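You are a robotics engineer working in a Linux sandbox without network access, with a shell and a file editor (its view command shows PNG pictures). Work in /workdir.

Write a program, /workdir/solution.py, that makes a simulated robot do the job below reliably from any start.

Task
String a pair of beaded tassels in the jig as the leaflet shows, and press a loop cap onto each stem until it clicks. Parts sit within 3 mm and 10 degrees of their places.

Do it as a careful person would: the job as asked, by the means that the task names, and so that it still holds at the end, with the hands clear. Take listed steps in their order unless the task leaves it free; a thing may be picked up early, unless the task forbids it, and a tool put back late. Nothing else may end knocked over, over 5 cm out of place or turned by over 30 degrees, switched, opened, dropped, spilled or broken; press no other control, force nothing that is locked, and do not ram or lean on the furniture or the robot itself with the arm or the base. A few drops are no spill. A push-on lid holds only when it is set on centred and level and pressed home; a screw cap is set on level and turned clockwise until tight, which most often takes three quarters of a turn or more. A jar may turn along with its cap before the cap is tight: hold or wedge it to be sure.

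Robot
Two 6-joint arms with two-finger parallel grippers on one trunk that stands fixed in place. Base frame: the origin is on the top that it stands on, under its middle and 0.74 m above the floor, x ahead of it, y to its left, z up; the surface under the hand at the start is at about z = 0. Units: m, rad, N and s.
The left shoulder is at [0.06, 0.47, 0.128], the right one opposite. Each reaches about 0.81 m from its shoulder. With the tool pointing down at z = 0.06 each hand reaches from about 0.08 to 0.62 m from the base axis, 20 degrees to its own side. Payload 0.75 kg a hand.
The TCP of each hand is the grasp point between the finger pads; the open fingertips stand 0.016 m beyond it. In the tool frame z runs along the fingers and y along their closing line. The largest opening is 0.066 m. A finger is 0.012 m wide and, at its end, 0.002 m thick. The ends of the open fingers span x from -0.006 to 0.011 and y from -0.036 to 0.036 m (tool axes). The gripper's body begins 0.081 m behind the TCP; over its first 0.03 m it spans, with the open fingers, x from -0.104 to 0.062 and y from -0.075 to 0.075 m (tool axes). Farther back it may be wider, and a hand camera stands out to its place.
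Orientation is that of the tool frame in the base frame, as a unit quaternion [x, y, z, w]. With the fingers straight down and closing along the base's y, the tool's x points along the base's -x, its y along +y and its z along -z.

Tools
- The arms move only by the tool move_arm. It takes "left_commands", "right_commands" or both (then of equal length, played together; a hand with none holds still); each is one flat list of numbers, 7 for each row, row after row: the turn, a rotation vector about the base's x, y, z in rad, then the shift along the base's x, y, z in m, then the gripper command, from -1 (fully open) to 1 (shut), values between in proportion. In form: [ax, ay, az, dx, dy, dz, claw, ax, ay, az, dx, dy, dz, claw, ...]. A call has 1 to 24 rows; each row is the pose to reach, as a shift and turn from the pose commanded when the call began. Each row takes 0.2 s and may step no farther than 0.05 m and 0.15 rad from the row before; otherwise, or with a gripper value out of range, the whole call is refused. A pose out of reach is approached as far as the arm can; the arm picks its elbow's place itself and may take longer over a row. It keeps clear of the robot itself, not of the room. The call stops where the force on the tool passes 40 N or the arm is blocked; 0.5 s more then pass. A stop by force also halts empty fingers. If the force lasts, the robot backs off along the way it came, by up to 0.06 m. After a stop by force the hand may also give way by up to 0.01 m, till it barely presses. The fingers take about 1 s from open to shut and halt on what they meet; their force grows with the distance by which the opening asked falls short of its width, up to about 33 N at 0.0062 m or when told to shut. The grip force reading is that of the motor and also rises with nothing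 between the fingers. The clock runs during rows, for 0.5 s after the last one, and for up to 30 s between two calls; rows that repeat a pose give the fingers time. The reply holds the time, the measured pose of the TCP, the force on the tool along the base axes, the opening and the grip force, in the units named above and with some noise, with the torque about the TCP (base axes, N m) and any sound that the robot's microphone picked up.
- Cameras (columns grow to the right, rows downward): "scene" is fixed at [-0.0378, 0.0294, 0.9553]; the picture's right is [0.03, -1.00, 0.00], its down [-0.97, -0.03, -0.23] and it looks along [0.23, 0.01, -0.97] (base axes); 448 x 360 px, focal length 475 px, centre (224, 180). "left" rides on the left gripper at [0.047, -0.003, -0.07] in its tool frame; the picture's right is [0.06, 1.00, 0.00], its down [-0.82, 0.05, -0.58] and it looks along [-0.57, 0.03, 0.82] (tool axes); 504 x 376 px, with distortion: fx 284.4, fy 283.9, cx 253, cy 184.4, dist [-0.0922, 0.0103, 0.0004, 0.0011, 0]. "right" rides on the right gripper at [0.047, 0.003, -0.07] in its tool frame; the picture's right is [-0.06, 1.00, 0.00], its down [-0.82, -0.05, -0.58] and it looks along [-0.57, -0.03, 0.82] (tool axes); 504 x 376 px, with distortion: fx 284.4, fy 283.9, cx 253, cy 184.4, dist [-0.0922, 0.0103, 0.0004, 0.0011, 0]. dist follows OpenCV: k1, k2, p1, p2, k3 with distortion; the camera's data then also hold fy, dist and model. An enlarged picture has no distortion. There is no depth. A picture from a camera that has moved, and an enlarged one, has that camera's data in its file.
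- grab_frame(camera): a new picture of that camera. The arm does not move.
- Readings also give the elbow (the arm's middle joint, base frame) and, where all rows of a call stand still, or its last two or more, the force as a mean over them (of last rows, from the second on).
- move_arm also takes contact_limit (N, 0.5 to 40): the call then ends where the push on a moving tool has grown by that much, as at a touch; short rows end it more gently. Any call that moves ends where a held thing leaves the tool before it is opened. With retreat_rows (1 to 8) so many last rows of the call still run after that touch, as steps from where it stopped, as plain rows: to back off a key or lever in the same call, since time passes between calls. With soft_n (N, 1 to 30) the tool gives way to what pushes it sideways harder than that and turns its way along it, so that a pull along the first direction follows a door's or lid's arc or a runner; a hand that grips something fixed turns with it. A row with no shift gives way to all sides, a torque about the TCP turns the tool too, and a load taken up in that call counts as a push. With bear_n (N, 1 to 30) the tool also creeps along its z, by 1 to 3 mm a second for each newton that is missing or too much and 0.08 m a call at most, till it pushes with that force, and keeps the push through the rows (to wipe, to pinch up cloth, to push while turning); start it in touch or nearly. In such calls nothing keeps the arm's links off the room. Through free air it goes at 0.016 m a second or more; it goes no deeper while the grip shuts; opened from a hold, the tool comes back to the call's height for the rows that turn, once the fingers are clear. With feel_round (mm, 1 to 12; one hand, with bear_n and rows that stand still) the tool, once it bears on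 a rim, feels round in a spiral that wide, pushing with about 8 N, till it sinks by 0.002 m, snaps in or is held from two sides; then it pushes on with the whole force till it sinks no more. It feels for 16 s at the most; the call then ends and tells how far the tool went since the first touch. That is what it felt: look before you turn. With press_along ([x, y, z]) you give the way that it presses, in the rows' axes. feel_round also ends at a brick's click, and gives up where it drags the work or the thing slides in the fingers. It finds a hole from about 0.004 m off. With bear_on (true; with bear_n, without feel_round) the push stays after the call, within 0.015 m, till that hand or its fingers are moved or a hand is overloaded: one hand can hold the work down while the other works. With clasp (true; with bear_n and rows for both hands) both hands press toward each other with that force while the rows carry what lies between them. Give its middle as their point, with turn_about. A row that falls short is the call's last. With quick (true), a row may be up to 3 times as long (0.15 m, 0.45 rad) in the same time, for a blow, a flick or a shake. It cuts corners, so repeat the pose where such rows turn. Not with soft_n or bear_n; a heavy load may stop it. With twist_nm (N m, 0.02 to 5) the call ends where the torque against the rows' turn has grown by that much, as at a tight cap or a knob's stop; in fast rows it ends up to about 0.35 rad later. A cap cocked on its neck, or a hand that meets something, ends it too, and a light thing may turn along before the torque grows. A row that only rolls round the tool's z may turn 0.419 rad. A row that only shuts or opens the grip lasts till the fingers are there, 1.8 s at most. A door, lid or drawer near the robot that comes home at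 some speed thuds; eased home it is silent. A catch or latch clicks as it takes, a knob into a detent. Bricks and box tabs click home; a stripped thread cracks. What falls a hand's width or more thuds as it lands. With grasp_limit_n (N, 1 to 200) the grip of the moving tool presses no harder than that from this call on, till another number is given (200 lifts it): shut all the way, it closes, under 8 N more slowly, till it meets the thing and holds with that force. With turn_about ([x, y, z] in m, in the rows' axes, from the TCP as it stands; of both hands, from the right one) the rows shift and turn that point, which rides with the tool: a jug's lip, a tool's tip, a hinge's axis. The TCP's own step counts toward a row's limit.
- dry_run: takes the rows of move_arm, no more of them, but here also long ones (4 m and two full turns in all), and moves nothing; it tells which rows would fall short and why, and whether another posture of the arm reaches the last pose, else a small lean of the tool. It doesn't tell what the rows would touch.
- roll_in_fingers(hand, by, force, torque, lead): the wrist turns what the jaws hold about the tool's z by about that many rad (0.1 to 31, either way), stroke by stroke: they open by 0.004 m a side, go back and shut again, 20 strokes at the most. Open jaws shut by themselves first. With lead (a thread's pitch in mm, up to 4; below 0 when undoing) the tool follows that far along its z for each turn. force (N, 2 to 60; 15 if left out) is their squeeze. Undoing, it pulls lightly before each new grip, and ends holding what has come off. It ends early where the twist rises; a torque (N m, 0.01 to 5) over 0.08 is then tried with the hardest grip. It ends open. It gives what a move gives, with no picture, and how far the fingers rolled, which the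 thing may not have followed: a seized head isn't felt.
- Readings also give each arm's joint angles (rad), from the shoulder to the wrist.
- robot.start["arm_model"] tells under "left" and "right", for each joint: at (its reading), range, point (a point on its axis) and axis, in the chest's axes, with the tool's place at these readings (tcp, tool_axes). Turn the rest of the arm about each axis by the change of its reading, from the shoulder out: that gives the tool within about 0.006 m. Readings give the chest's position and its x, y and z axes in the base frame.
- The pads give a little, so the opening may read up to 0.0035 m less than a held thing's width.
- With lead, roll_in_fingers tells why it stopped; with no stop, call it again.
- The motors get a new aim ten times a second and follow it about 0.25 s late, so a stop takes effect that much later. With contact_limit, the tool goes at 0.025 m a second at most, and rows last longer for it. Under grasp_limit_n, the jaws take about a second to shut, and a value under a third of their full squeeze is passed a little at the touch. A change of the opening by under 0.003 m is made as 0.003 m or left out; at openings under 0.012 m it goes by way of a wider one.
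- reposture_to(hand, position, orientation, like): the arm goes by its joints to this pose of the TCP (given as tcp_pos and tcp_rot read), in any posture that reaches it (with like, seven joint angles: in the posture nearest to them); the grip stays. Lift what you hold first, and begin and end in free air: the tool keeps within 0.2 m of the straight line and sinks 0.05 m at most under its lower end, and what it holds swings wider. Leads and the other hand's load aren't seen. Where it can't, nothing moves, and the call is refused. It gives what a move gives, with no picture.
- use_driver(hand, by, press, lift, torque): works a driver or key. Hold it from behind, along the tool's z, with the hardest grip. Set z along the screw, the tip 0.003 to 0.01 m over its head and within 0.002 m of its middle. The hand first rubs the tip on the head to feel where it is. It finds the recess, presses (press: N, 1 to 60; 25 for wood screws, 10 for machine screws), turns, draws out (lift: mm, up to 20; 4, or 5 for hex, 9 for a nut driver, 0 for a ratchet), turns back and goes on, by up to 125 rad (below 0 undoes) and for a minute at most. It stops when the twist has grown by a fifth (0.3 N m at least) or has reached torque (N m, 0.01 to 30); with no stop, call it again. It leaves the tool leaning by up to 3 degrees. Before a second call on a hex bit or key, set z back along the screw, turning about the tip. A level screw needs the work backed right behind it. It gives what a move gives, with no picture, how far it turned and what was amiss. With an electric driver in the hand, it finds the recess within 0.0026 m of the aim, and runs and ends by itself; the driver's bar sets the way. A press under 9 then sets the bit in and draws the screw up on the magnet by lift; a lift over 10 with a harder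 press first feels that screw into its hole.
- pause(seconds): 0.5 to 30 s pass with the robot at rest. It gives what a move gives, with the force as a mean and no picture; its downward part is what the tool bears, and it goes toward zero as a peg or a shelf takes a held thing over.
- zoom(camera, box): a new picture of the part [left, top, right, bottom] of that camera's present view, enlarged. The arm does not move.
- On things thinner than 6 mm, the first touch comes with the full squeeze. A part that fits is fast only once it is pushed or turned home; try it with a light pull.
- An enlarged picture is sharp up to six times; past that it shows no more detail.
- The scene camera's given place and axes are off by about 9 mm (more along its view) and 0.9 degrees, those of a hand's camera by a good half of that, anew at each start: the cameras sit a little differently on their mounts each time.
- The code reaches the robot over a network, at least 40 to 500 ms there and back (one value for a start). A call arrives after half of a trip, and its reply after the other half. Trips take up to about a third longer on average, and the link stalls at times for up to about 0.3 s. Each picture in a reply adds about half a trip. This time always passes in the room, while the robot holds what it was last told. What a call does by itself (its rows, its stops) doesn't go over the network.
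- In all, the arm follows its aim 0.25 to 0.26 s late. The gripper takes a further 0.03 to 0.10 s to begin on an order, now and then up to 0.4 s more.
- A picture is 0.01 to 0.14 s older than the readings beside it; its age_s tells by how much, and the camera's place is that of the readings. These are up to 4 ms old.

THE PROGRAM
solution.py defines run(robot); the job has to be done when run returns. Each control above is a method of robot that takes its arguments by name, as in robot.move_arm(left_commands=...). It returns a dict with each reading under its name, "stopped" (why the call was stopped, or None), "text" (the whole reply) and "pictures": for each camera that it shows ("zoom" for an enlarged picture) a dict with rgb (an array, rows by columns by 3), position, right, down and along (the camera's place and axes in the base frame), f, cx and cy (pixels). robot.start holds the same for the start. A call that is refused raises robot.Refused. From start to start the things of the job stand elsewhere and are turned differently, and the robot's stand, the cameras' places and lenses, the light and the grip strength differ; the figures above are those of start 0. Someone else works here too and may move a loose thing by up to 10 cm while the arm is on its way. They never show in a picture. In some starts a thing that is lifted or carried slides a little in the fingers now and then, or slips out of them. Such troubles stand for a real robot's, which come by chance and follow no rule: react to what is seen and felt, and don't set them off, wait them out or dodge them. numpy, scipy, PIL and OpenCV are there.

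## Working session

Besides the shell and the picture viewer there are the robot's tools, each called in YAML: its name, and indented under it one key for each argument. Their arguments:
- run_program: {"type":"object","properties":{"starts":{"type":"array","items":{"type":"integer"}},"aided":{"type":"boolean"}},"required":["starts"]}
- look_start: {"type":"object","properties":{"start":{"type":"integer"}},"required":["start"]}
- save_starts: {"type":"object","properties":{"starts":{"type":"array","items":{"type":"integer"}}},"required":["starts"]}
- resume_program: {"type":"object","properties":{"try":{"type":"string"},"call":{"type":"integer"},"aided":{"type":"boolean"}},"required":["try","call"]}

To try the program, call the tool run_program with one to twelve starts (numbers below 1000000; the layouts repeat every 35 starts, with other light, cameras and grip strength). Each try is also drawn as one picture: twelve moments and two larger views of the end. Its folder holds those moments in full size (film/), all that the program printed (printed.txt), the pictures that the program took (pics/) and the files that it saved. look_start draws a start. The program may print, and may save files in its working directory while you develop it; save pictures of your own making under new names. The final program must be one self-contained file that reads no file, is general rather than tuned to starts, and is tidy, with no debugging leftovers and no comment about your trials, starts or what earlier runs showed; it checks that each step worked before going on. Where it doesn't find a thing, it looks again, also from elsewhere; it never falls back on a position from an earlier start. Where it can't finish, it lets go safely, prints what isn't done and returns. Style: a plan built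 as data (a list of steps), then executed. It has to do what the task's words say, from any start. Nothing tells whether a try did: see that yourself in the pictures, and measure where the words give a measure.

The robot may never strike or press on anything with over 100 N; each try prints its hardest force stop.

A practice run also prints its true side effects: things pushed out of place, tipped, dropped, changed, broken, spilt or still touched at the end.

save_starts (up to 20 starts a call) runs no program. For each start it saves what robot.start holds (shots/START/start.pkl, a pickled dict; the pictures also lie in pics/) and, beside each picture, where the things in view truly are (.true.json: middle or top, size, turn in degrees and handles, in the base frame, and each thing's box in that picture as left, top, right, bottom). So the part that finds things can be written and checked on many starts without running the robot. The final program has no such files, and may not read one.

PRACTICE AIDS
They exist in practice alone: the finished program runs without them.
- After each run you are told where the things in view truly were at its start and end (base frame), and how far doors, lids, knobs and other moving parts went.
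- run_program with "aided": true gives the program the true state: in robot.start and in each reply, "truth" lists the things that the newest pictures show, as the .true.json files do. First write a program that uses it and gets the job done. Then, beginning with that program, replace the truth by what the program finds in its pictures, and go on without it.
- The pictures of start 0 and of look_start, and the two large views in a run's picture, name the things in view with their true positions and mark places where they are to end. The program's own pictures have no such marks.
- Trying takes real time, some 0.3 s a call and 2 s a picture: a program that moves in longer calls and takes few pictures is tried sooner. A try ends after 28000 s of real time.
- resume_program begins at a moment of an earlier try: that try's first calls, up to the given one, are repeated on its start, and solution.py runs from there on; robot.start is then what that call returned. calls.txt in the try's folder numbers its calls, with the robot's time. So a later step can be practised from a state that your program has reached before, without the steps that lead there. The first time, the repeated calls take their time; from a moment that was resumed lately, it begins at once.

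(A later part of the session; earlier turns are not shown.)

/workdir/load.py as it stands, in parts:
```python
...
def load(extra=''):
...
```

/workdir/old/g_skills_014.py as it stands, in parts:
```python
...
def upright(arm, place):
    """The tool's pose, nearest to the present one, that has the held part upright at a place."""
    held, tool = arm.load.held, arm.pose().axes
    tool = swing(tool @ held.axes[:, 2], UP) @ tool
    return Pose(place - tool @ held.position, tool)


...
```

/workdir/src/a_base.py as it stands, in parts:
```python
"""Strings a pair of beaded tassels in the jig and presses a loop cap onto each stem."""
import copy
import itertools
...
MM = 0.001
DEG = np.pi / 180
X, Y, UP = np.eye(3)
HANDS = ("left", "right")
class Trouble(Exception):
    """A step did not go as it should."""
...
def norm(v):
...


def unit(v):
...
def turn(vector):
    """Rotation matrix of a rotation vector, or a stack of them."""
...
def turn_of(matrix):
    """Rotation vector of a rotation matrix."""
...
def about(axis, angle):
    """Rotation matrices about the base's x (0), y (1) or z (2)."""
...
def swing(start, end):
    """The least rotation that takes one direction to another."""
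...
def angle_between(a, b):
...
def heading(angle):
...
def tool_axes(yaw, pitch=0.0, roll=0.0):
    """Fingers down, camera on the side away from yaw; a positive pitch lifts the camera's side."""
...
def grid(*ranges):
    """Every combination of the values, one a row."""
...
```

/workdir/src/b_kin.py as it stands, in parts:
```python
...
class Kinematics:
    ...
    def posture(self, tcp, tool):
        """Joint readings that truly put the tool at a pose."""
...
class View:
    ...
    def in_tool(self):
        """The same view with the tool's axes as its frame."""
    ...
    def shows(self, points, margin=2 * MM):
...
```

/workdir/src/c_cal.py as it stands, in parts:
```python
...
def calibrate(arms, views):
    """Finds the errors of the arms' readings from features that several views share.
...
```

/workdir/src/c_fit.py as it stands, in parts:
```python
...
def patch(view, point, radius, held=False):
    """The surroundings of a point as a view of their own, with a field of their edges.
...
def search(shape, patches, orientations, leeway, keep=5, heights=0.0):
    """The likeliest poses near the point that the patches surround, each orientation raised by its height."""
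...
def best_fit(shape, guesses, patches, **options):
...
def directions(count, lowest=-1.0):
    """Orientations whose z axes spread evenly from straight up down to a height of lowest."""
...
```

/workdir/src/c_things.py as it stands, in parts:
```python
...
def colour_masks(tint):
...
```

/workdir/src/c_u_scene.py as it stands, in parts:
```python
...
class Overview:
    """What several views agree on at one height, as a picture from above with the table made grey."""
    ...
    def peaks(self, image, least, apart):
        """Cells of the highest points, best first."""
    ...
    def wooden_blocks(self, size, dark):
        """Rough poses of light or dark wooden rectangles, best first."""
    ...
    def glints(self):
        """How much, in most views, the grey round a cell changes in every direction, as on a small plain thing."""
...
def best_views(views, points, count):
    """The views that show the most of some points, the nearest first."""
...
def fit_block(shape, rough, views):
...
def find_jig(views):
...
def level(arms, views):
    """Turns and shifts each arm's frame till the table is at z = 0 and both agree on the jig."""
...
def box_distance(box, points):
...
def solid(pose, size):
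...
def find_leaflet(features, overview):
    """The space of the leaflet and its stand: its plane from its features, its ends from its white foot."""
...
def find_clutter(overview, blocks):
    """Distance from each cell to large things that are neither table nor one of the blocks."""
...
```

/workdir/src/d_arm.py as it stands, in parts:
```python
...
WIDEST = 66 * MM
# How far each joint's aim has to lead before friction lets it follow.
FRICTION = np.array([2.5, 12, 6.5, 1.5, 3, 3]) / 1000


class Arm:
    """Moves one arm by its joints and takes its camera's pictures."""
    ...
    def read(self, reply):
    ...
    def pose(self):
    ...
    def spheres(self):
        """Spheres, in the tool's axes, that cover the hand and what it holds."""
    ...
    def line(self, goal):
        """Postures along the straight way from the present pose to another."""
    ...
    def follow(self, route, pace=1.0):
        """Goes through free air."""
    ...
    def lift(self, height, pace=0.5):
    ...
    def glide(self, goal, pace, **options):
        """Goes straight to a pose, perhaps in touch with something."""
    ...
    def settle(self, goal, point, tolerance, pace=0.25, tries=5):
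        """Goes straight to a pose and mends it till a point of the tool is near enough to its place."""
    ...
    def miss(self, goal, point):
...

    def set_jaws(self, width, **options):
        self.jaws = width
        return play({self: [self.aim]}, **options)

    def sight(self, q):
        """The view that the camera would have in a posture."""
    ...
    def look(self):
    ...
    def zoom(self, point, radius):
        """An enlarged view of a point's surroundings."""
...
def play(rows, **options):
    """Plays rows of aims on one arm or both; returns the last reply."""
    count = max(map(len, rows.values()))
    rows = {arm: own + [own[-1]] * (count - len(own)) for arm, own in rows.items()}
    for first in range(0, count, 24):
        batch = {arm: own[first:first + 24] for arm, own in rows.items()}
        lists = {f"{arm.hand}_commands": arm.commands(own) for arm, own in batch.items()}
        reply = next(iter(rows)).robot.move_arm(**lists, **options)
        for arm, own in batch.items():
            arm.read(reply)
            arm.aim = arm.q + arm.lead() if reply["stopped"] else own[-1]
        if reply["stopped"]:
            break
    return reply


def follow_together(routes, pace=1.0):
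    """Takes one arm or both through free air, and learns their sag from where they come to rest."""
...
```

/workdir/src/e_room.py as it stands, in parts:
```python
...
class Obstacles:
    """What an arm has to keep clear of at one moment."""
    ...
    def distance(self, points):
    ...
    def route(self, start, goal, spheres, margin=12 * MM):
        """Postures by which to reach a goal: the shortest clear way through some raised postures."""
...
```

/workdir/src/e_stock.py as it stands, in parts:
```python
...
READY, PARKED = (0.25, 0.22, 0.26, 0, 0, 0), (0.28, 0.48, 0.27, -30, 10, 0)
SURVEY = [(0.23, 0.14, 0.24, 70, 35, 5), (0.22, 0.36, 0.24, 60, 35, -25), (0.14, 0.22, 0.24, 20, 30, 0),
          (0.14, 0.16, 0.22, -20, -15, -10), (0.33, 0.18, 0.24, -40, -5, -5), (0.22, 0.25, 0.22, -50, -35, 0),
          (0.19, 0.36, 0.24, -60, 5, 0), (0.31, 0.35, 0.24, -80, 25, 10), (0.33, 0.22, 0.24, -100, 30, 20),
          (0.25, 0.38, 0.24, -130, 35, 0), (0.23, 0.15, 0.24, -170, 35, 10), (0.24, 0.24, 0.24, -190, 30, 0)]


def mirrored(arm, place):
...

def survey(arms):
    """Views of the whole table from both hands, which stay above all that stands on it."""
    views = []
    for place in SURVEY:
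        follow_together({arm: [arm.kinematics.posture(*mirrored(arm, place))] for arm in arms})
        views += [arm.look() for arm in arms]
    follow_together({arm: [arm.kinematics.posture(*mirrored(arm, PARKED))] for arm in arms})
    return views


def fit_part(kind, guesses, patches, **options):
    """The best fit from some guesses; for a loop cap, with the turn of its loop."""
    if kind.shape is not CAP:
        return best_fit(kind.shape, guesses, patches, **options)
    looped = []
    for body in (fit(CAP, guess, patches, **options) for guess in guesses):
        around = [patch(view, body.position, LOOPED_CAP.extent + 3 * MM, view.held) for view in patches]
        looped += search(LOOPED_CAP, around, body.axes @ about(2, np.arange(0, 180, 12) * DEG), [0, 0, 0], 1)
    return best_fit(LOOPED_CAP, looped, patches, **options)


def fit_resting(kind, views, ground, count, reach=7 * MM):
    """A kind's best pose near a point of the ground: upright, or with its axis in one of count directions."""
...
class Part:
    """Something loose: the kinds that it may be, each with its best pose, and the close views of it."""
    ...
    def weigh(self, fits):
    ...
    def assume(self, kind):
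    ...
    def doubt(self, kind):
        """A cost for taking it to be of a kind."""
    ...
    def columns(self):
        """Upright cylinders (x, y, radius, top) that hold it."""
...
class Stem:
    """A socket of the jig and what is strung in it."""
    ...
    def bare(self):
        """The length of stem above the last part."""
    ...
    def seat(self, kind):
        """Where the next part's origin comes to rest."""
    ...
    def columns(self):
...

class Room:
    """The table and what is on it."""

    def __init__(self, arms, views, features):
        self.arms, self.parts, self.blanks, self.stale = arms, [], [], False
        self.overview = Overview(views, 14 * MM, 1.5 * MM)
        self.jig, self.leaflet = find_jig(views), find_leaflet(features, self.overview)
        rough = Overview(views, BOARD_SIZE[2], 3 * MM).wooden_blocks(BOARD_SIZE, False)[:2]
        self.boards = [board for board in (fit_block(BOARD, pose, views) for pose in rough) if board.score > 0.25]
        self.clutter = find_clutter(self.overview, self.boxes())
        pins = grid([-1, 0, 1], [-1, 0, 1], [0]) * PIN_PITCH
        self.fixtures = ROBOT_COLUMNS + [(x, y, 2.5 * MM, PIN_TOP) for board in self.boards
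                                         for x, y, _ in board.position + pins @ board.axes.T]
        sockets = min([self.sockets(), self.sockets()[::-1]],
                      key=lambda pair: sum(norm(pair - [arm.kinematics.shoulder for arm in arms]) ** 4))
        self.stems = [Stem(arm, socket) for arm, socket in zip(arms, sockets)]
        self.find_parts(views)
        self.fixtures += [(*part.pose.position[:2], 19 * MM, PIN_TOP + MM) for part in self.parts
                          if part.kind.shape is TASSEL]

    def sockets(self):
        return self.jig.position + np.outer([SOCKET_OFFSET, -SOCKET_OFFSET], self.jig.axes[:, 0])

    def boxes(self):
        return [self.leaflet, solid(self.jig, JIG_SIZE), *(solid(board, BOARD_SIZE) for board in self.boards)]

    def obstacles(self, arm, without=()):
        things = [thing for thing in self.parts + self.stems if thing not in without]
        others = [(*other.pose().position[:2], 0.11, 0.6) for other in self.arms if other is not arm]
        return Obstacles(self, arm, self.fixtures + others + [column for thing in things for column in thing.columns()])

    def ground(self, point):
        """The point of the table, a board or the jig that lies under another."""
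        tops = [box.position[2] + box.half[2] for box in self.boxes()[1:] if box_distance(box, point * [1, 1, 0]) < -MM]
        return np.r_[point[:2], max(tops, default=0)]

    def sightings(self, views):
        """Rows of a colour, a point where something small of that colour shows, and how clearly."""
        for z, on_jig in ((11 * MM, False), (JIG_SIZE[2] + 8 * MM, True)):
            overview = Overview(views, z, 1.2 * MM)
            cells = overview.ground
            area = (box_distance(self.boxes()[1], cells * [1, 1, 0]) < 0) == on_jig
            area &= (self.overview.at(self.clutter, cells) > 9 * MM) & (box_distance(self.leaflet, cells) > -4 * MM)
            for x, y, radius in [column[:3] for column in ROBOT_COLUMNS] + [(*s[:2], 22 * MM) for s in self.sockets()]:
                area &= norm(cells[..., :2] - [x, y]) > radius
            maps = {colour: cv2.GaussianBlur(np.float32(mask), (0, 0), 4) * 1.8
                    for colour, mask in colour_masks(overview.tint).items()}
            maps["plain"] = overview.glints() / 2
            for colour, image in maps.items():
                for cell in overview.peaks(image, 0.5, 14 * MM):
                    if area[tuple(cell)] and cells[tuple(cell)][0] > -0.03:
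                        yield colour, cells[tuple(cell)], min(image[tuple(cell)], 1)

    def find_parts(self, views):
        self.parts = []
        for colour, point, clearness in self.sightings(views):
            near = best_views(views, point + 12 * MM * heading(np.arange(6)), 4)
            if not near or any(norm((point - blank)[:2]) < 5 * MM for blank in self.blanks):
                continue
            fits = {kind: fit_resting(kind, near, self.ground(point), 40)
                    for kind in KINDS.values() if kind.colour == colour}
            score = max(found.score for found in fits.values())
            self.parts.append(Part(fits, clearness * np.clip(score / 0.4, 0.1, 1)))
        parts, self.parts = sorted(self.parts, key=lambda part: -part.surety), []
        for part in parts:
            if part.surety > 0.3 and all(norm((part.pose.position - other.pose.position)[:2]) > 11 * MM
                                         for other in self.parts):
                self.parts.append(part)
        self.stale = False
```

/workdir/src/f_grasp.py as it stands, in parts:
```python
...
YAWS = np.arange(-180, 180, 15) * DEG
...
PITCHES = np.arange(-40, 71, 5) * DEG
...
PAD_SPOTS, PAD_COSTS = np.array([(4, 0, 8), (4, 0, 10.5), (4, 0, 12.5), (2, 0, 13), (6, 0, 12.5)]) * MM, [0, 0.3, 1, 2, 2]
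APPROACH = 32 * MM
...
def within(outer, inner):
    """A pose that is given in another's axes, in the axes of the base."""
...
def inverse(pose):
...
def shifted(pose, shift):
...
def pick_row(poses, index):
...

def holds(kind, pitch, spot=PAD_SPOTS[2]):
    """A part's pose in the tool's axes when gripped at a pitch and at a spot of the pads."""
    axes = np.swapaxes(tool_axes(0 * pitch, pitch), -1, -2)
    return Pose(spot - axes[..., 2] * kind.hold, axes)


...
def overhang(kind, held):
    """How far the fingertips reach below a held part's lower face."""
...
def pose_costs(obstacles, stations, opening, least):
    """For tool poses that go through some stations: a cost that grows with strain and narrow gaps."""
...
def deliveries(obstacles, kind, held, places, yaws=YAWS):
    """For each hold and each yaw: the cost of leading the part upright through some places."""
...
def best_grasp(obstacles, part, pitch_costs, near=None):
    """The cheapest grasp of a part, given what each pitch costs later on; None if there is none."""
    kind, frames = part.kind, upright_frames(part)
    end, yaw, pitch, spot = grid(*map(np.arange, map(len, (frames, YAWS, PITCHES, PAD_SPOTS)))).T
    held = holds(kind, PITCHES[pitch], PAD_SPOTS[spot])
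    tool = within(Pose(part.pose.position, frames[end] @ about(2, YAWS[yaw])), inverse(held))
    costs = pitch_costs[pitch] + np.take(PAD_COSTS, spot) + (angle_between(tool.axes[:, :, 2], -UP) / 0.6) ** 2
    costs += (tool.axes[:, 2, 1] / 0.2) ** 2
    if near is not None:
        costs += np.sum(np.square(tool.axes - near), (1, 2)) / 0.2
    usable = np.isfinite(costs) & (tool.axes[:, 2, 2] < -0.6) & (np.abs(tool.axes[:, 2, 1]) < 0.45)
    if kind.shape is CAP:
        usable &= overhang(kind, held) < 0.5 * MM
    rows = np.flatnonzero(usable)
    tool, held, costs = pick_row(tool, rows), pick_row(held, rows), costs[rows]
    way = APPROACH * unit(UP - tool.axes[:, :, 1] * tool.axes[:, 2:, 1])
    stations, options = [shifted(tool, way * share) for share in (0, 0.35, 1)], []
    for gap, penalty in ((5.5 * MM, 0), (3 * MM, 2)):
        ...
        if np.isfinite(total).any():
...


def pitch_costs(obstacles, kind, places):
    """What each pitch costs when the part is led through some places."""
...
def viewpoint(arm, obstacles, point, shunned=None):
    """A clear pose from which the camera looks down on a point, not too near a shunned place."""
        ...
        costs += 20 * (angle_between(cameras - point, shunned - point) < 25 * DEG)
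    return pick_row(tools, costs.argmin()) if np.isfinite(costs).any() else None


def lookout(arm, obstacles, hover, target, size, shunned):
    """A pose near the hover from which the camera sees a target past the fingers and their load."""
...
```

```bash
cd /workdir && python3 - <<'E'
s=open('src/e_stock.py').read()
old=s[s.index('def survey(arms)'):s.index('def fit_part(')]
new='''def survey(arms, variant):
    """Views of the whole table from both hands, which stay above all that stands on it."""
    def go(place):
        follow_together({arm: [arm.kinematics.posture(*mirrored(arm, place))] for arm in arms})

    views = []
    go(READY)
    for place in SURVEY:
        go(np.add(place, SURVEY_VARIANTS[variant % len(SURVEY_VARIANTS)]))
        views += [arm.look() for arm in arms]
    go(READY)
    go(PARKED)
    return views


'''
s=s.replace(old,new)
s=s.replace('''(0.24, 0.24, 0.24, -190, 30, 0)]
''','''(0.24, 0.24, 0.24, -190, 30, 0)]
SURVEY_VARIANTS = [(0, 0, 0, 0, 0, 0), (0, 0.02, 0.015, 12, 0, 0), (0, 0.01, 0.03, -10, 5, 0)]
''').replace('(0.14, 0.16, 0.22, -20','(0.14, 0.16, 0.23, -20').replace('(0.22, 0.25, 0.22, -50','(0.22, 0.25, 0.23, -50')
old=s[s.index('class Room:'):]
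new='''class Room:
    """The table and what is on it."""

    def __init__(self, arms, views, features):
        self.arms, self.parts, self.blanks, self.surveys = arms, [], [], 0
        self.overview = Overview(views, 14 * MM, 1.5 * MM)
        self.jig, self.leaflet = find_jig(views), find_leaflet(features, self.overview)
        rough = Overview(views, BOARD_SIZE[2], 3 * MM).wooden_blocks(BOARD_SIZE, False)[:2]
        self.boards = [board for board in (fit_block(BOARD, pose, views) for pose in rough) if board.score > 0.25]
        self.clutter = find_clutter(self.overview, self.boxes())
        pins = grid([-1, 0, 1], [-1, 0, 1], [0]) * PIN_PITCH
        self.fixtures = ROBOT_COLUMNS + [(x, y, 2.5 * MM, PIN_TOP) for board in self.boards
                                         for x, y, _ in board.position + pins @ board.axes.T]
        sockets = min([self.sockets(), self.sockets()[::-1]],
                      key=lambda pair: sum(norm(pair - [arm.kinematics.shoulder for arm in arms]) ** 4))
        self.stems = [Stem(arm, socket) for arm, socket in zip(arms, sockets)]
        self.find_parts(views)
        self.fixtures += [(*part.pose.position[:2], 19 * MM, PIN_TOP + MM) for part in self.parts
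                          if part.kind.shape is TASSEL]

    def update(self, views):
        """Takes in a new survey."""
        with contextlib.suppress(Trouble):
            self.jig = find_jig(views)
        for stem in self.stems:
            socket = min(self.sockets(), key=lambda socket: norm(socket - stem.socket))
            if norm(socket - stem.socket) > 4 * MM:
                stem.place(socket)
        self.find_parts(views)

    def sockets(self):
        return self.jig.position * [1, 1, 0] + UP * JIG_SIZE[2] + np.outer([1, -1], self.lengthwise()) * SOCKET_OFFSET

    def lengthwise(self):
        return unit(self.jig.axes[:, 0] * [1, 1, 0])

    def boxes(self):
        return [self.leaflet, solid(self.jig, JIG_SIZE), *(solid(board, BOARD_SIZE) for board in self.boards)]

    def obstacles(self, arm, without=()):
        """All but some parts or stems, with the other arm parked."""
        things = [thing for thing in self.parts + self.stems if thing not in without]
        parked = (PARKED[0], -arm.side * PARKED[1], 0.11, 0.6)
        return Obstacles(self, arm, [*self.fixtures, parked, *(column for thing in things for column in thing.columns())])

    def ground(self, point):
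        """The point of the table, a board or the jig under another; at an edge, one between their heights."""
        around = point * [1, 1, 0] + 6 * MM * heading(np.arange(6))
        tops = [(box_distance(box, around) < 0) * (box.position[2] + box.half[2]) for box in self.boxes()[1:]]
        return np.r_[point[:2], np.max(tops, 0).mean()]

    def sightings(self, views):
        """Rows of a colour, a point where something small of that colour shows, and how clearly."""
        for z, on_jig in ((11 * MM, False), (JIG_SIZE[2] + 8 * MM, True)):
            overview = Overview(views, z, 1.2 * MM)
            cells = overview.ground
            area = ((box_distance(self.boxes()[1], cells * [1, 1, 0]) < 0) == on_jig) & (cells[..., 0] > 0)
            area &= (self.overview.at(self.clutter, cells) > 9 * MM) & (box_distance(self.leaflet, cells) > -4 * MM)
            for x, y, radius in [column[:3] for column in ROBOT_COLUMNS] + [(*s[:2], 22 * MM) for s in self.sockets()]:
                area &= norm(cells[..., :2] - [x, y]) > radius
            maps = {colour: cv2.GaussianBlur(np.float32(mask), (0, 0), 4) * 1.8
                    for colour, mask in colour_masks(overview.tint).items()}
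            maps["plain"] = overview.glints() / 2
            for colour, image in maps.items():
                for cell in map(tuple, overview.peaks(image, 0.5, 14 * MM)):
                    if area[cell]:
                        yield colour, cells[cell], min(image[cell], 1)

    def find_parts(self, views):
        parts, self.parts, self.stale = [], [], False
        self.surveys += 1
        for colour, point, clearness in self.sightings(views):
            near = best_views(views, point + 12 * MM * heading(np.arange(6)), 4)
            if near:
                fits = {kind: fit_resting(kind, near, self.ground(point), 40)
                        for kind in KINDS.values() if kind.colour == colour}
                score = max(found.score for found in fits.values())
                parts.append(Part(fits, clearness * np.clip(score / 0.4, 0.1, 1)))
                parts[-1].failures = 3 * sum(norm((point - blank)[:2]) < 8 * MM for blank in self.blanks)
        for part in sorted(parts, key=lambda part: -part.surety):
            if part.surety > 0.3 and all(norm((part.pose.position - other.pose.position)[:2]) > 11 * MM
                                         for other in self.parts):
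                self.parts.append(part)
        DEV('stock', self)  # dev

    def likeliest(self, kind, arm):
        """The part that is best taken for a kind by an arm, or None."""
        def cost(part):
            place = part.pose.position
            astray = min(box_distance(box, place) for box in self.boxes()[1:])
            return part.doubt(kind) + (astray / 0.08) ** 2 - 2 * np.tanh(place[1] * arm.side / 0.1) - part.known

        return min((part for part in self.parts if cost(part) < 16), key=cost, default=None)
'''
s=s.replace(old,new); open('src/e_stock.py','w').write(s)
s=open('src/a_base.py').read(); open('src/a_base.py','w').write(s.replace('import copy','import contextlib\nimport copy'))
s=open('src/d_arm.py').read()
s=s.replace('''        reply = next(iter(rows)).robot.move_arm(**lists, **options)
''','''        robot = next(iter(rows)).robot
        try:
            reply = robot.move_arm(**lists, **options)
        except robot.Refused as refusal:
            raise Trouble(f"a move was refused: {refusal}") from refusal
''')
s=s.replace('''    def set_jaws(self''','''    def push(self, goal, point, force):
        """Bears with a force on something that holds a point of the tool at its place in a pose."""
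        q = self.kinematics.posture(*goal)
        chain = self.kinematics.chain(q)
        pivots = np.array([self.kinematics.shoulder] * 2 + [chain.elbow] + [chain.wrist] * 3)
        give = np.cross(chain.axes, goal.position + goal.axes @ point - pivots) @ force / STIFFNESS
        aim = q + self.sag + give + FRICTION * np.tanh(give / 0.004)
        return play({self: list(np.linspace(self.aim, aim, 3)[1:])})

    def set_jaws(self''')
s=s.replace('''FRICTION = np.array([2.5, 12, 6.5, 1.5, 3, 3]) / 1000
''','''FRICTION = np.array([2.5, 12, 6.5, 1.5, 3, 3]) / 1000
STIFFNESS = np.array([43, 265, 227, 10.4, 37, 10.4])
''')
open('src/d_arm.py','w').write(s)
s=open('src/f_grasp.py').read()
s=s.replace("costs += np.sum(np.square(tool.axes - near), (1, 2)) / 0.2","costs += np.minimum(np.sum(np.square(tool.axes - near), (1, 2)) / 0.2, 2.5)")
s=s.replace('''    return pick_row(tools, costs.argmin()) if np.isfinite(costs).any() else None
''','''    return cheapest(tools, costs, "no place to look from")
''')
s=s.replace('''def holds(kind''','''def cheapest(poses, costs, lack):
    if not np.isfinite(costs).any():
        raise Trouble(f"there is {lack}")
    return pick_row(poses, costs.argmin())


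def holds(kind''')
s+='''

def resting_place(arm, obstacles, near):
    """A pose that sets the load on a free spot of the table near a point, as upright as the hand allows."""
    kind, held = arm.load
    spots = grid(np.arange(0.1, 0.43, 0.02), np.arange(-0.36, 0.37, 0.02), [0.07])
    crowding = (0.07 - obstacles.distance(spots)) / (3 * MM) + norm(spots - near) / 0.05
    rows = np.argsort(crowding)[:12]
    spot, yaw, pitch = grid(rows, np.arange(len(YAWS)), np.arange(-60, 61, 10)).T
    axes = tool_axes(YAWS[yaw], pitch * DEG)
    points = np.vstack([held.position + kind.shape.points @ held.axes.T, FINGER[:2]]) - held.position
    places = spots[spot] * [1, 1, 0] + np.outer(2.5 * MM - (axes[:, 2] @ points.T).min(1), UP)
    tools = Pose(places - axes @ held.position, axes)
    tilt = angle_between(axes @ held.axes[:, 2], UP)
    costs = crowding[spot] + pose_costs(obstacles, [tools, shifted(tools, UP * APPROACH)], kind.width + 10 * MM, 0)
    costs += (np.minimum(tilt, np.pi - tilt if kind.two_ended else np.pi) / (15 * DEG)) ** 2
    return cheapest(tools, costs + 0.1 * np.sum(np.square(arm.kinematics.posture(*tools) - arm.q), 1), "no free spot")
'''
open('src/f_grasp.py','w').write(s)
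E
cat > src/g_look.py <<'E'


# ---------------------------------------------------------------- going about and looking closely

# The least share of a shape's edges that shows where the thing truly is.
SEEN = 0.36


def travel(room, arm, goal):
    """Takes an arm to a pose by a clear way, once the other arm is parked."""
    for other in room.arms:
        if other is not arm:
            park(room, other)
    arm.follow(room.obstacles(arm).route(arm.q, arm.kinematics.posture(*goal), arm.spheres()))


def park(room, arm):
    goal = mirrored(arm, PARKED)
    if norm(arm.pose().position - goal.position) > 0.04:
        arm.follow(room.obstacles(arm).route(arm.q, arm.kinematics.posture(*goal), arm.spheres()))


def take_stock(room):
    for arm in room.arms:
        arm.jaws = WIDEST if arm.pose().position[2] > 0.24 else arm.jaws
        park(room, arm)
        arm.jaws = WIDEST
    room.update(survey(room.arms, room.surveys))


def whole(kind):
    return LOOPED_CAP if kind.shape is CAP else kind.shape


def examine(room, arm, part):
    """Looks at a part from where the arm is; tells whether it is there."""
    place = part.pose.position
    view = arm.look() if part.kind.shape is TASSEL else arm.zoom(place, 24 * MM)
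    part.views = part.views[-2:] + [view]
    if not part.known:
        part.weigh({kind: fit_resting(kind, part.views, room.ground(place), 300) for kind in part.fits})
    shape, patches = whole(part.kind), [patch(view, part.pose.position, part.kind.span + 7 * MM)]
    guesses = search(shape, patches, [part.pose.axes], [4 * MM, 4 * MM, 0], 1)
    found = best_fit(shape, guesses, patches, leeway=([3 * MM, 3 * MM, 0.7 * MM], 2 * DEG))
    DEV('examine', shape, found, view, Pose(place, part.pose.axes), part)  # dev
    if found.score < SEEN:
        return False
    apart = max(angle_between(other.position - place, view.position - place) for other in part.views)
    if part.known or apart > 20 * DEG or found.axes[2, 2] > np.cos(7 * DEG):
        part.known, part.surety = True, 1.0
        part.weigh({part.kind: found})
    return True


def examine_load(arm, anew=True):
    """Measures how the part lies in the fingers; returns how far its leading end has moved."""
    kind, held = arm.load
    radius = 36 * MM if kind.shape is TASSEL else kind.span + 6 * MM
    view = arm.zoom(within(arm.pose(), held).position, radius).in_tool()
    patches = [patch(view, held.position, radius + 4 * MM, held=True)]
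    if kind.shape is TASSEL:
        found = fit(TASSEL, held, patches, (4, 3, 2, 1.5, 1, 0.7, 0.5, 0.4), ([6 * MM, 4 * MM, MM], 3 * DEG))
    else:
        found = fit(whole(kind), held, patches, leeway=([2 * MM, 0.5 * MM, MM], 4 * DEG))
        if anew or found.score < 0.5:
            orientations = directions(110, 0.3) if kind.width < 2 * kind.foot + 4 * MM else \
                about(1, np.arange(-72, 73, 6) * DEG)
            guesses = search(kind.shape, patches, held.axes @ orientations, [5 * MM, MM, 3 * MM], 3)
            other = fit_part(kind, guesses, patches, leeway=([2 * MM, 0.5 * MM, 1.5 * MM], 6 * DEG))
            found = other if other.evidence > found.evidence + 2 else found
    DEV('held', whole(kind), found, view, held)  # dev
    if found.score < (0.25 if kind.shape is TASSEL else SEEN):
        raise Trouble(f"the {kind.name} does not lie in the fingers as it should")
    arm.load = kind, Pose(*found[:2])
    return norm(leading_end(kind, held) - leading_end(*arm.load))


def leading_end(kind, pose):
    return pose.position - pose.axes[:, 2] * kind.foot


def find_upright(arm, shape, place, reach):
    """Looks for an upright shape near a place whose height is known; gives the fit or None."""
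    view = arm.zoom(place, min(shape.extent, shape.radius + 6 * MM) + reach + 4 * MM)
    patches = [patch(view, place, shape.extent + reach + 5 * MM)]
    guesses = [search(shape, patches, [about(2, turned)], [reach, reach, 0], 1)[0]
               for turned in (np.arange(0, 180, 15) * DEG if shape is LOOPED_CAP else [0.0])]
    found = best_fit(shape, guesses, patches, widths=(0.6, 0.4, 0.3, 0.25, 0.25),
                     leeway=([3 * MM, 3 * MM, 0.3 * MM], np.multiply([1.5, 1.5, 10], DEG)))
    DEV('target', shape, found, view, Pose(place, np.eye(3)))  # dev
    return found if found.score > SEEN else None


def find_seated(room, arm, stem, kind):
    """Looks, from several sides if need be, for a part at its place on a stem; gives the fit or None."""
    shape, place = (rod(12 * MM), stem.tip) if kind.shape is TASSEL else (whole(kind), stem.seat(kind))
    shunned = None
    for attempt in range(3):
        if attempt or not arm.sight(arm.q).shows(place + shape.radius * heading(np.arange(6))).all():
            travel(room, arm, viewpoint(arm, room.obstacles(arm), place, shunned))
        found = find_upright(arm, shape, place, 4 * MM)
        if found:
            return found
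        shunned = arm.sight(arm.q).position
    return None
E
cat > src/h_skills.py <<'E'


# ---------------------------------------------------------------- picking up and putting down

GRIP_FORCE = 15
Pick = namedtuple("Pick", "arm grasp direct cost")


def choose_pick(room, stem, part):
    """The best way to take a part: by either arm, perhaps brushing other beads, perhaps only to set it down anew."""
    beads = [other for other in room.parts if other.kind.shape is not TASSEL]
    looker = next((arm for arm in room.arms if part.views and part.views[-1].kinematics is arm.kinematics), stem.arm)
    ways = [(4 * (arm is not looker) + 20 * brushing + 14 * (not direct), arm, brushing, direct)
            for arm in room.arms for brushing in (False, True) for direct in (True, False)]
    best = Pick(looker, None, False, np.inf)
    for penalty, arm, brushing, direct in sorted(ways, key=lambda way: way[0])[:None if part.known else 2]:
        if best.cost < penalty + 5:
            break
        costs = np.zeros(len(PITCHES))
        if direct:
            costs = pitch_costs(room.obstacles(arm, [stem, part]), part.kind, stem.stations(part.kind))
        near = arm.pose().axes if part.views and arm is looker else None
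        grasp = best_grasp(room.obstacles(arm, [part] + beads * brushing), part, costs, near)
        if grasp and grasp.cost + penalty < best.cost:
            best = Pick(arm, grasp, direct, grasp.cost + penalty)
    DEV('pick', part, best)  # dev
    return best


def is_above(arm, grasp):
    here = arm.pose()
    off = arm.miss(shifted(grasp.tool, grasp.way), PAD_SPOTS[1])
    return norm(off[:2]) < 10 * MM and abs(off[2]) < 15 * MM and norm(turn_of(here.axes @ grasp.tool.axes.T)) < 20 * DEG


def descend(arm, tool, way):
    """Brings the open fingers to a pose along a way, and exactly so at its end."""
    arm.settle(shifted(tool, 0.6 * way), PAD_SPOTS[1], [2 * MM, 2 * MM, 5 * MM], tries=2)
    arm.settle(tool, PAD_SPOTS[1], [1.5 * MM, 1.5 * MM, MM], 0.15, 3)


def grip(room, arm, part, grasp):
    """Takes a part from above it and lifts it; tells whether the jaws found it."""
    kind, arm.jaws = part.kind, grasp.jaws
    descend(arm, grasp.tool, grasp.way)
    DEV('grasp', arm, grasp)  # dev
    arm.set_jaws(0, grasp_limit_n=GRIP_FORCE)
    DEV('shut', arm)  # dev
    if max(kind.width - 4 * MM, 0.6 * MM) < arm.opening < kind.width + 1.5 * MM:
        room.parts.remove(part)
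        arm.load = kind, within(inverse(arm.pose()), Pose(part.pose.position, part.pose.axes))
        if arm.load[1].axes[:, 2] @ grasp.held.axes[:, 2] < 0:
            arm.load = kind, Pose(arm.load[1].position, arm.load[1].axes @ about(0, np.pi))
    else:
        arm.set_jaws(grasp.jaws)
        part.views, part.known, part.failures = [], False, part.failures + 1
    arm.lift(APPROACH, 0.4)
    return arm.load is not None


def put_down(room, arm, near):
    """Sets the load on a free spot of the table."""
    goal = resting_place(arm, room.obstacles(arm), near)
    travel(room, arm, shifted(goal, UP * APPROACH))
    descend(arm, goal, UP * APPROACH)
    kind, held = arm.load
    room.parts.append(Part({kind: Fit(*within(arm.pose(), held), 1, 1, None)}, 1.0))
    arm.load = None
    arm.set_jaws(max(kind.width + 10 * MM, 16 * MM))
    arm.lift(APPROACH)
    DEV('put down', kind.name, room.parts[-1].pose.position * 1e3)  # dev


def fetch(room, stem, kind):
    """Gets a part of a kind into a hand that can string it, and returns that arm."""
    last_survey = room.surveys + 3
    for _ in range(24):
        part = room.likeliest(kind, stem.arm)
        if room.stale or part is None:
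            if room.surveys == last_survey:
                break
            take_stock(room)
            continue
        part.assume(kind)
        arm, grasp, direct, _ = choose_pick(room, stem, part)
        if part.known and grasp is None:
            part.views, part.known, part.failures = [], False, part.failures + 3
        elif part.known and is_above(arm, grasp):
            if grip(room, arm, part, grasp):
                if direct:
                    return arm
                examine_load(arm)
                put_down(room, arm, (stem.socket + arm.pose().position) / 2)
        else:
            if grasp and (part.known or not part.views):
                arm.jaws, goal = grasp.jaws, shifted(grasp.tool, grasp.way)
            else:
                arm = arm if part.views else min(room.arms, key=lambda arm: -arm.side * part.pose.position[1])
                goal = viewpoint(arm, room.obstacles(arm), part.pose.position, part.views and part.views[-1].position)
            travel(room, arm, goal)
            if not examine(room, arm, part):
                room.parts.remove(part)
                room.blanks.append(part.pose.position)
                room.stale = part.surety > 0.7 and not part.failures
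    raise Trouble(f"no {kind.name} could be found and taken")


# ---------------------------------------------------------------- stringing

def upright(arm, place):
    """The tool's pose, nearest to the present one, that has the held part upright at a place."""
    held, tool = arm.load[1], arm.pose().axes
    tool = swing(tool @ held.axes[:, 2], UP) @ tool
    return Pose(place - tool @ held.position, tool)


def load_stations(arm, stem):
    return stem.stations(arm.load[0], max(6 * MM, overhang(*arm.load) + 3 * MM))


def bring(room, arm, stem, shunned):
    """Carries the load near its target and measures both; tells whether the target showed."""
    kind, held = arm.load
    places = load_stations(arm, stem)
    tools = within(Pose(places[0], about(2, YAWS)), inverse(held))
    costs = deliveries(room.obstacles(arm, [stem]), kind, pick_row(held, None), places)[0]
    costs += 0.15 * np.sum(np.square(arm.kinematics.posture(*tools) - arm.q), 1)
    hover = cheapest(tools, costs, f"no way to string the {kind.name} as it is held")
    shape, target = (SOCKET, stem.socket) if kind.shape is TASSEL else (rod(min(stem.bare() - 2 * MM, 12 * MM)), stem.tip)
    travel(room, arm, lookout(arm, room.obstacles(arm), hover, target, shape.radius + 4 * MM, shunned))
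    examine_load(arm)
    found = find_upright(arm, shape, target, 4 * MM if shunned is None else 7 * MM)
    if found and kind.shape is TASSEL:
        stem.place(np.r_[found.position[:2], target[2]])
    elif found:
        stem.tip = np.r_[found.position[:2], target[2]]
    return found is not None


def thread(arm, stem):
    """Lowers the load over the stem, or into the socket; if it meets a rim instead, lifts it again and says no."""
    above, below = load_stations(arm, stem)
    arm.follow(arm.line(upright(arm, above + UP * 5 * MM)), 0.4)
    examine_load(arm, anew=False)
    hover, end = upright(arm, above), leading_end(*arm.load)
    arm.settle(hover, end, [0.8 * MM, 0.8 * MM, 2.5 * MM], 0.15)
    DEV('hover', arm, hover, end)  # dev
    full = above[2] - below[2]
    for depth, allowed in [(14 * MM, 5.3 * MM), (min(24 * MM, full), 7 * MM), (full, 8 * MM)][:1 + sum(full > np.array([16, 24]) * MM)]:
        goal = shifted(hover, -UP * depth)
        stopped = arm.glide(goal, 0.1)["stopped"]
        DEV('down', arm, goal, end)  # dev
        if not is_holding(arm):
            raise Trouble(f"the {arm.load[0].name} left the fingers")
        if stopped or arm.miss(goal, end)[2] > allowed or depth == 14 * MM and examine_load(arm, anew=False) > 2.5 * MM:
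            arm.follow(arm.line(shifted(hover, UP * 12 * MM)), 0.3)
            return False
    return True


def is_holding(arm):
    return arm.load is not None and arm.opening > max(arm.load[0].width / 3, 0.6 * MM)


def withdraw(arm, stem, opening):
    """Opens the fingers and lifts them clear of a stem."""
    arm.load = None
    arm.set_jaws(opening)
    arm.lift(max(stem.tip[2] + 30 * MM - arm.pose().position[2], 30 * MM), 0.6)


def string(room, stem, kind):
    """Puts a tassel into its socket or a part onto its stem, and sees it in its place."""
    arm, shunned = fetch(room, stem, kind), None
    for _ in range(4):
        if bring(room, arm, stem, shunned):
            shunned = arm.sight(arm.q).position
            if thread(arm, stem):
                break
        else:
            shunned = arm.sight(arm.q).position
    else:
        room.stale = True
        raise Trouble(f"the {kind.name} would not go on")
    withdraw(arm, stem, max(kind.width + 10 * MM, 16 * MM))
    if not confirm(room, arm, stem, kind):
        room.stale = True
        raise Trouble(f"the {kind.name} is not in its place")


def confirm(room, arm, stem, kind):
    """Counts a part as strung if it is seen in its place."""
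    stem.pending = kind
    found = find_seated(room, arm, stem, kind)
    stem.pending = None
    if found:
        stem.strung.append(kind)
    DEV('done', arm, stem)  # dev
    return found is not None
E
cat > src/i_cap.py <<'E'


# ---------------------------------------------------------------- the loop caps

# Where the middle of a cap's top lies when the fingertips, shut on its loop, bear on it.
TIP_SPOT = np.array([4, 0, 15.7]) * MM
LOOP_JAWS, LOOP_TOLERANCE = 18 * MM, 4 * DEG
PRESS_FORCES = (8, 15, 21, 27, 33)


def loop_error(room, cap):
    """By how much a cap has to turn for its loop to run along the jig."""
    loop, wanted = cap.axes[:, 0], room.lengthwise()
    return (np.arctan2(np.cross(loop, wanted)[2], loop @ wanted) + np.pi / 2) % np.pi - np.pi / 2


def on_loop(cap, yaw, pitch):
    """The tool's pose with the fingertips on a cap's top."""
    axes = tool_axes(yaw, pitch)
    return Pose(cap.position + UP * KINDS["loop cap"].foot - axes @ TIP_SPOT, axes)


def choose_stroke(room, stem, cap, active):
    """An arm, a yaw to take the loop at, a yaw to turn it to, and a pitch; the turn is as complete as can be."""
    error, options = loop_error(room, cap), []
    first = np.arctan2(cap.axes[1, 0], cap.axes[0, 0])
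    start, extra, share, pitch = grid([first, first + np.pi], [0, -np.pi * np.sign(error)], [1, 0.5], np.arange(-30, 31, 10) * DEG).T
    end = start + (error + extra) * share
    for arm in room.arms:
        stations = [shifted(on_loop(cap, start, pitch), UP * APPROACH)]
        stations += [on_loop(cap, yaw, pitch) for yaw in np.linspace(start, end, 6)]
        costs = pose_costs(room.obstacles(arm, [stem]), stations, LOOP_JAWS, 2 * MM)
        costs += (pitch / (12 * DEG)) ** 2 + np.abs(end - start) + 30 * (share < 1) + 3 * (arm is not active)
        options.append((costs.min(), arm, *np.c_[start, end, pitch][costs.argmin()]))
    cost, *stroke = min(options, key=lambda option: option[0])
    if not np.isfinite(cost):
        raise Trouble("there is no way to the loop")
    return stroke


def press(arm, goal):
    """Bears down on a cap ever harder; tells whether it clicked."""
    for force in PRESS_FORCES:
        reply = arm.push(goal, TIP_SPOT, -UP * force)
        DEV('down', arm, goal, TIP_SPOT)  # dev
        if reply["stopped"] or clicked(reply):
            break
    eased = arm.glide(goal, 0.3)
    return clicked(reply) or clicked(eased)


def clicked(reply):
    return any(sound in str(reply.get("heard")) for sound in ("snap", "click"))


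def fasten(room, stem, kind):
    """Takes a cap by its loop, turns the loop along the jig and presses the cap home."""
    for _ in range(5):
        arm = next((arm for arm in room.arms if not is_parked(arm)), stem.arm)
        cap = find_seated(room, arm, stem, kind)
        if cap is None:
            raise Trouble("the loop cap is not on its stem")
        if stem.fast and abs(loop_error(room, cap)) < LOOP_TOLERANCE:
            return
        arm, start, end, pitch = choose_stroke(room, stem, cap, arm)
        arm.jaws = LOOP_JAWS
        travel(room, arm, shifted(on_loop(cap, start, pitch), UP * APPROACH))
        cap = find_upright(arm, LOOPED_CAP, cap.position, 4 * MM) or cap
        descend(arm, shifted(on_loop(cap, start, pitch), UP * 2.5 * MM), UP * APPROACH)
        arm.set_jaws(0, grasp_limit_n=GRIP_FORCE)
        DEV('shut', arm)  # dev
        if arm.opening < 4 * MM:
            yaws = np.linspace(start, end, 2 + int(abs(end - start) / 0.15))
            arm.follow(list(arm.kinematics.posture(*on_loop(cap, yaws, pitch + 0 * yaws))), 0.5)
            DEV('hover', arm, on_loop(cap, end, pitch), TIP_SPOT)  # dev
            stem.fast = stem.fast or press(arm, on_loop(cap, end, pitch))
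        withdraw(arm, stem, LOOP_JAWS)
    raise Trouble("the loop does not run along the jig" if stem.fast else "the loop cap did not click")
E
cat > src/j_job.py <<'E'


# ---------------------------------------------------------------- the job

Step = namedtuple("Step", "action kind stem words")
STRINGING = ["tassel", "bell cap", "silk ball", "stone spacer", "drum bead", "stone spacer", "pearl"]
# Each step of the leaflet is done on both stems before the next; the arm that ends one begins the next.
PLAN = [Step(string, KINDS[name], stem, f"set the {name} in place")
        for n, name in enumerate(STRINGING) for stem in ((1, 0) if n % 2 else (0, 1))]
PLAN += [Step(action, KINDS["loop cap"], stem, words) for stem in (1, 0)
         for action, words in ((string, "set the loop cap on"), (fasten, "turn the loop and press the cap home"))]


def get_bearings(arms):
    """Surveys the table, calibrates the arms on what they saw, and maps the room."""
    models, views = [arm.kinematics for arm in arms], []
    for variant in range(len(SURVEY_VARIANTS)):
        try:
            views += survey(arms, variant)
            features, agreeing = calibrate(models, views)
            DEV('cal', agreeing)  # dev
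            if min(agreeing) < 100:
                raise Trouble("too little shows in several pictures at once")
            motion = level(models, views)
            return Room(arms, views, features @ turn(motion[:3]).T + motion[3:])
        except Trouble as trouble:
            print(f"Looking again: {trouble}.")
    raise Trouble("the table could not be made out")


def recover(room, stem, kind):
    """Frees the hands after a mishap; tells whether the part has got to its place all the same."""
    placed = False
    for arm in room.arms:
        if is_parked(arm):
            continue
        arm.set_jaws(arm.jaws)
        at_stem = norm((arm.pose().position - stem.tip)[:2]) < 25 * MM
        rise = stem.tip[2] + (30 * MM if at_stem else 0) - arm.pose().position[2]
        if is_holding(arm):
            arm.lift(max(rise, APPROACH), 0.3)
            put_down(room, arm, arm.pose().position)
            continue
        lost, arm.load = arm.load is not None, None
        arm.set_jaws(max(arm.opening, 18 * MM, (kind.width + 10 * MM) * at_stem))
        arm.lift(max(rise, APPROACH))
        placed = lost and at_stem and confirm(room, arm, stem, kind)
        room.stale |= lost and not placed
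    return placed


def carry_out(room, step):
    """Does a step, with some more tries after mishaps; tells whether it is done."""
    stem = room.stems[step.stem]
    for _ in range(5):
        try:
            step.action(room, stem, step.kind)
            return True
        except Trouble as trouble:
            print(f"Trouble on the {stem.arm.hand} stem: {trouble}.")
            DEV('TROUBLE', trouble)  # dev
        for _ in range(3):
            with contextlib.suppress(Trouble):
                if recover(room, stem, step.kind):
                    return True
                break
    return False


def run(robot):
    arms, undone = [Arm(robot, hand) for hand in HANDS], []
    try:
        room = get_bearings(arms)
    except Trouble as trouble:
        print(f"Nothing is done: {trouble}.")
        return
    for step in PLAN:
        DEV('STEP', step.words, step.stem)  # dev
        if any(failed.stem == step.stem for failed in undone) or not carry_out(room, step):
            undone.append(step)
    for arm in arms:
        with contextlib.suppress(Trouble):
            park(room, arm)
    for step in undone:
        print(f"Not done on the {HANDS[step.stem]} stem: {step.words}.")
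    if not undone:
        print("Both tassels are strung and both caps have clicked.")
E
```

```text
(no output)
```

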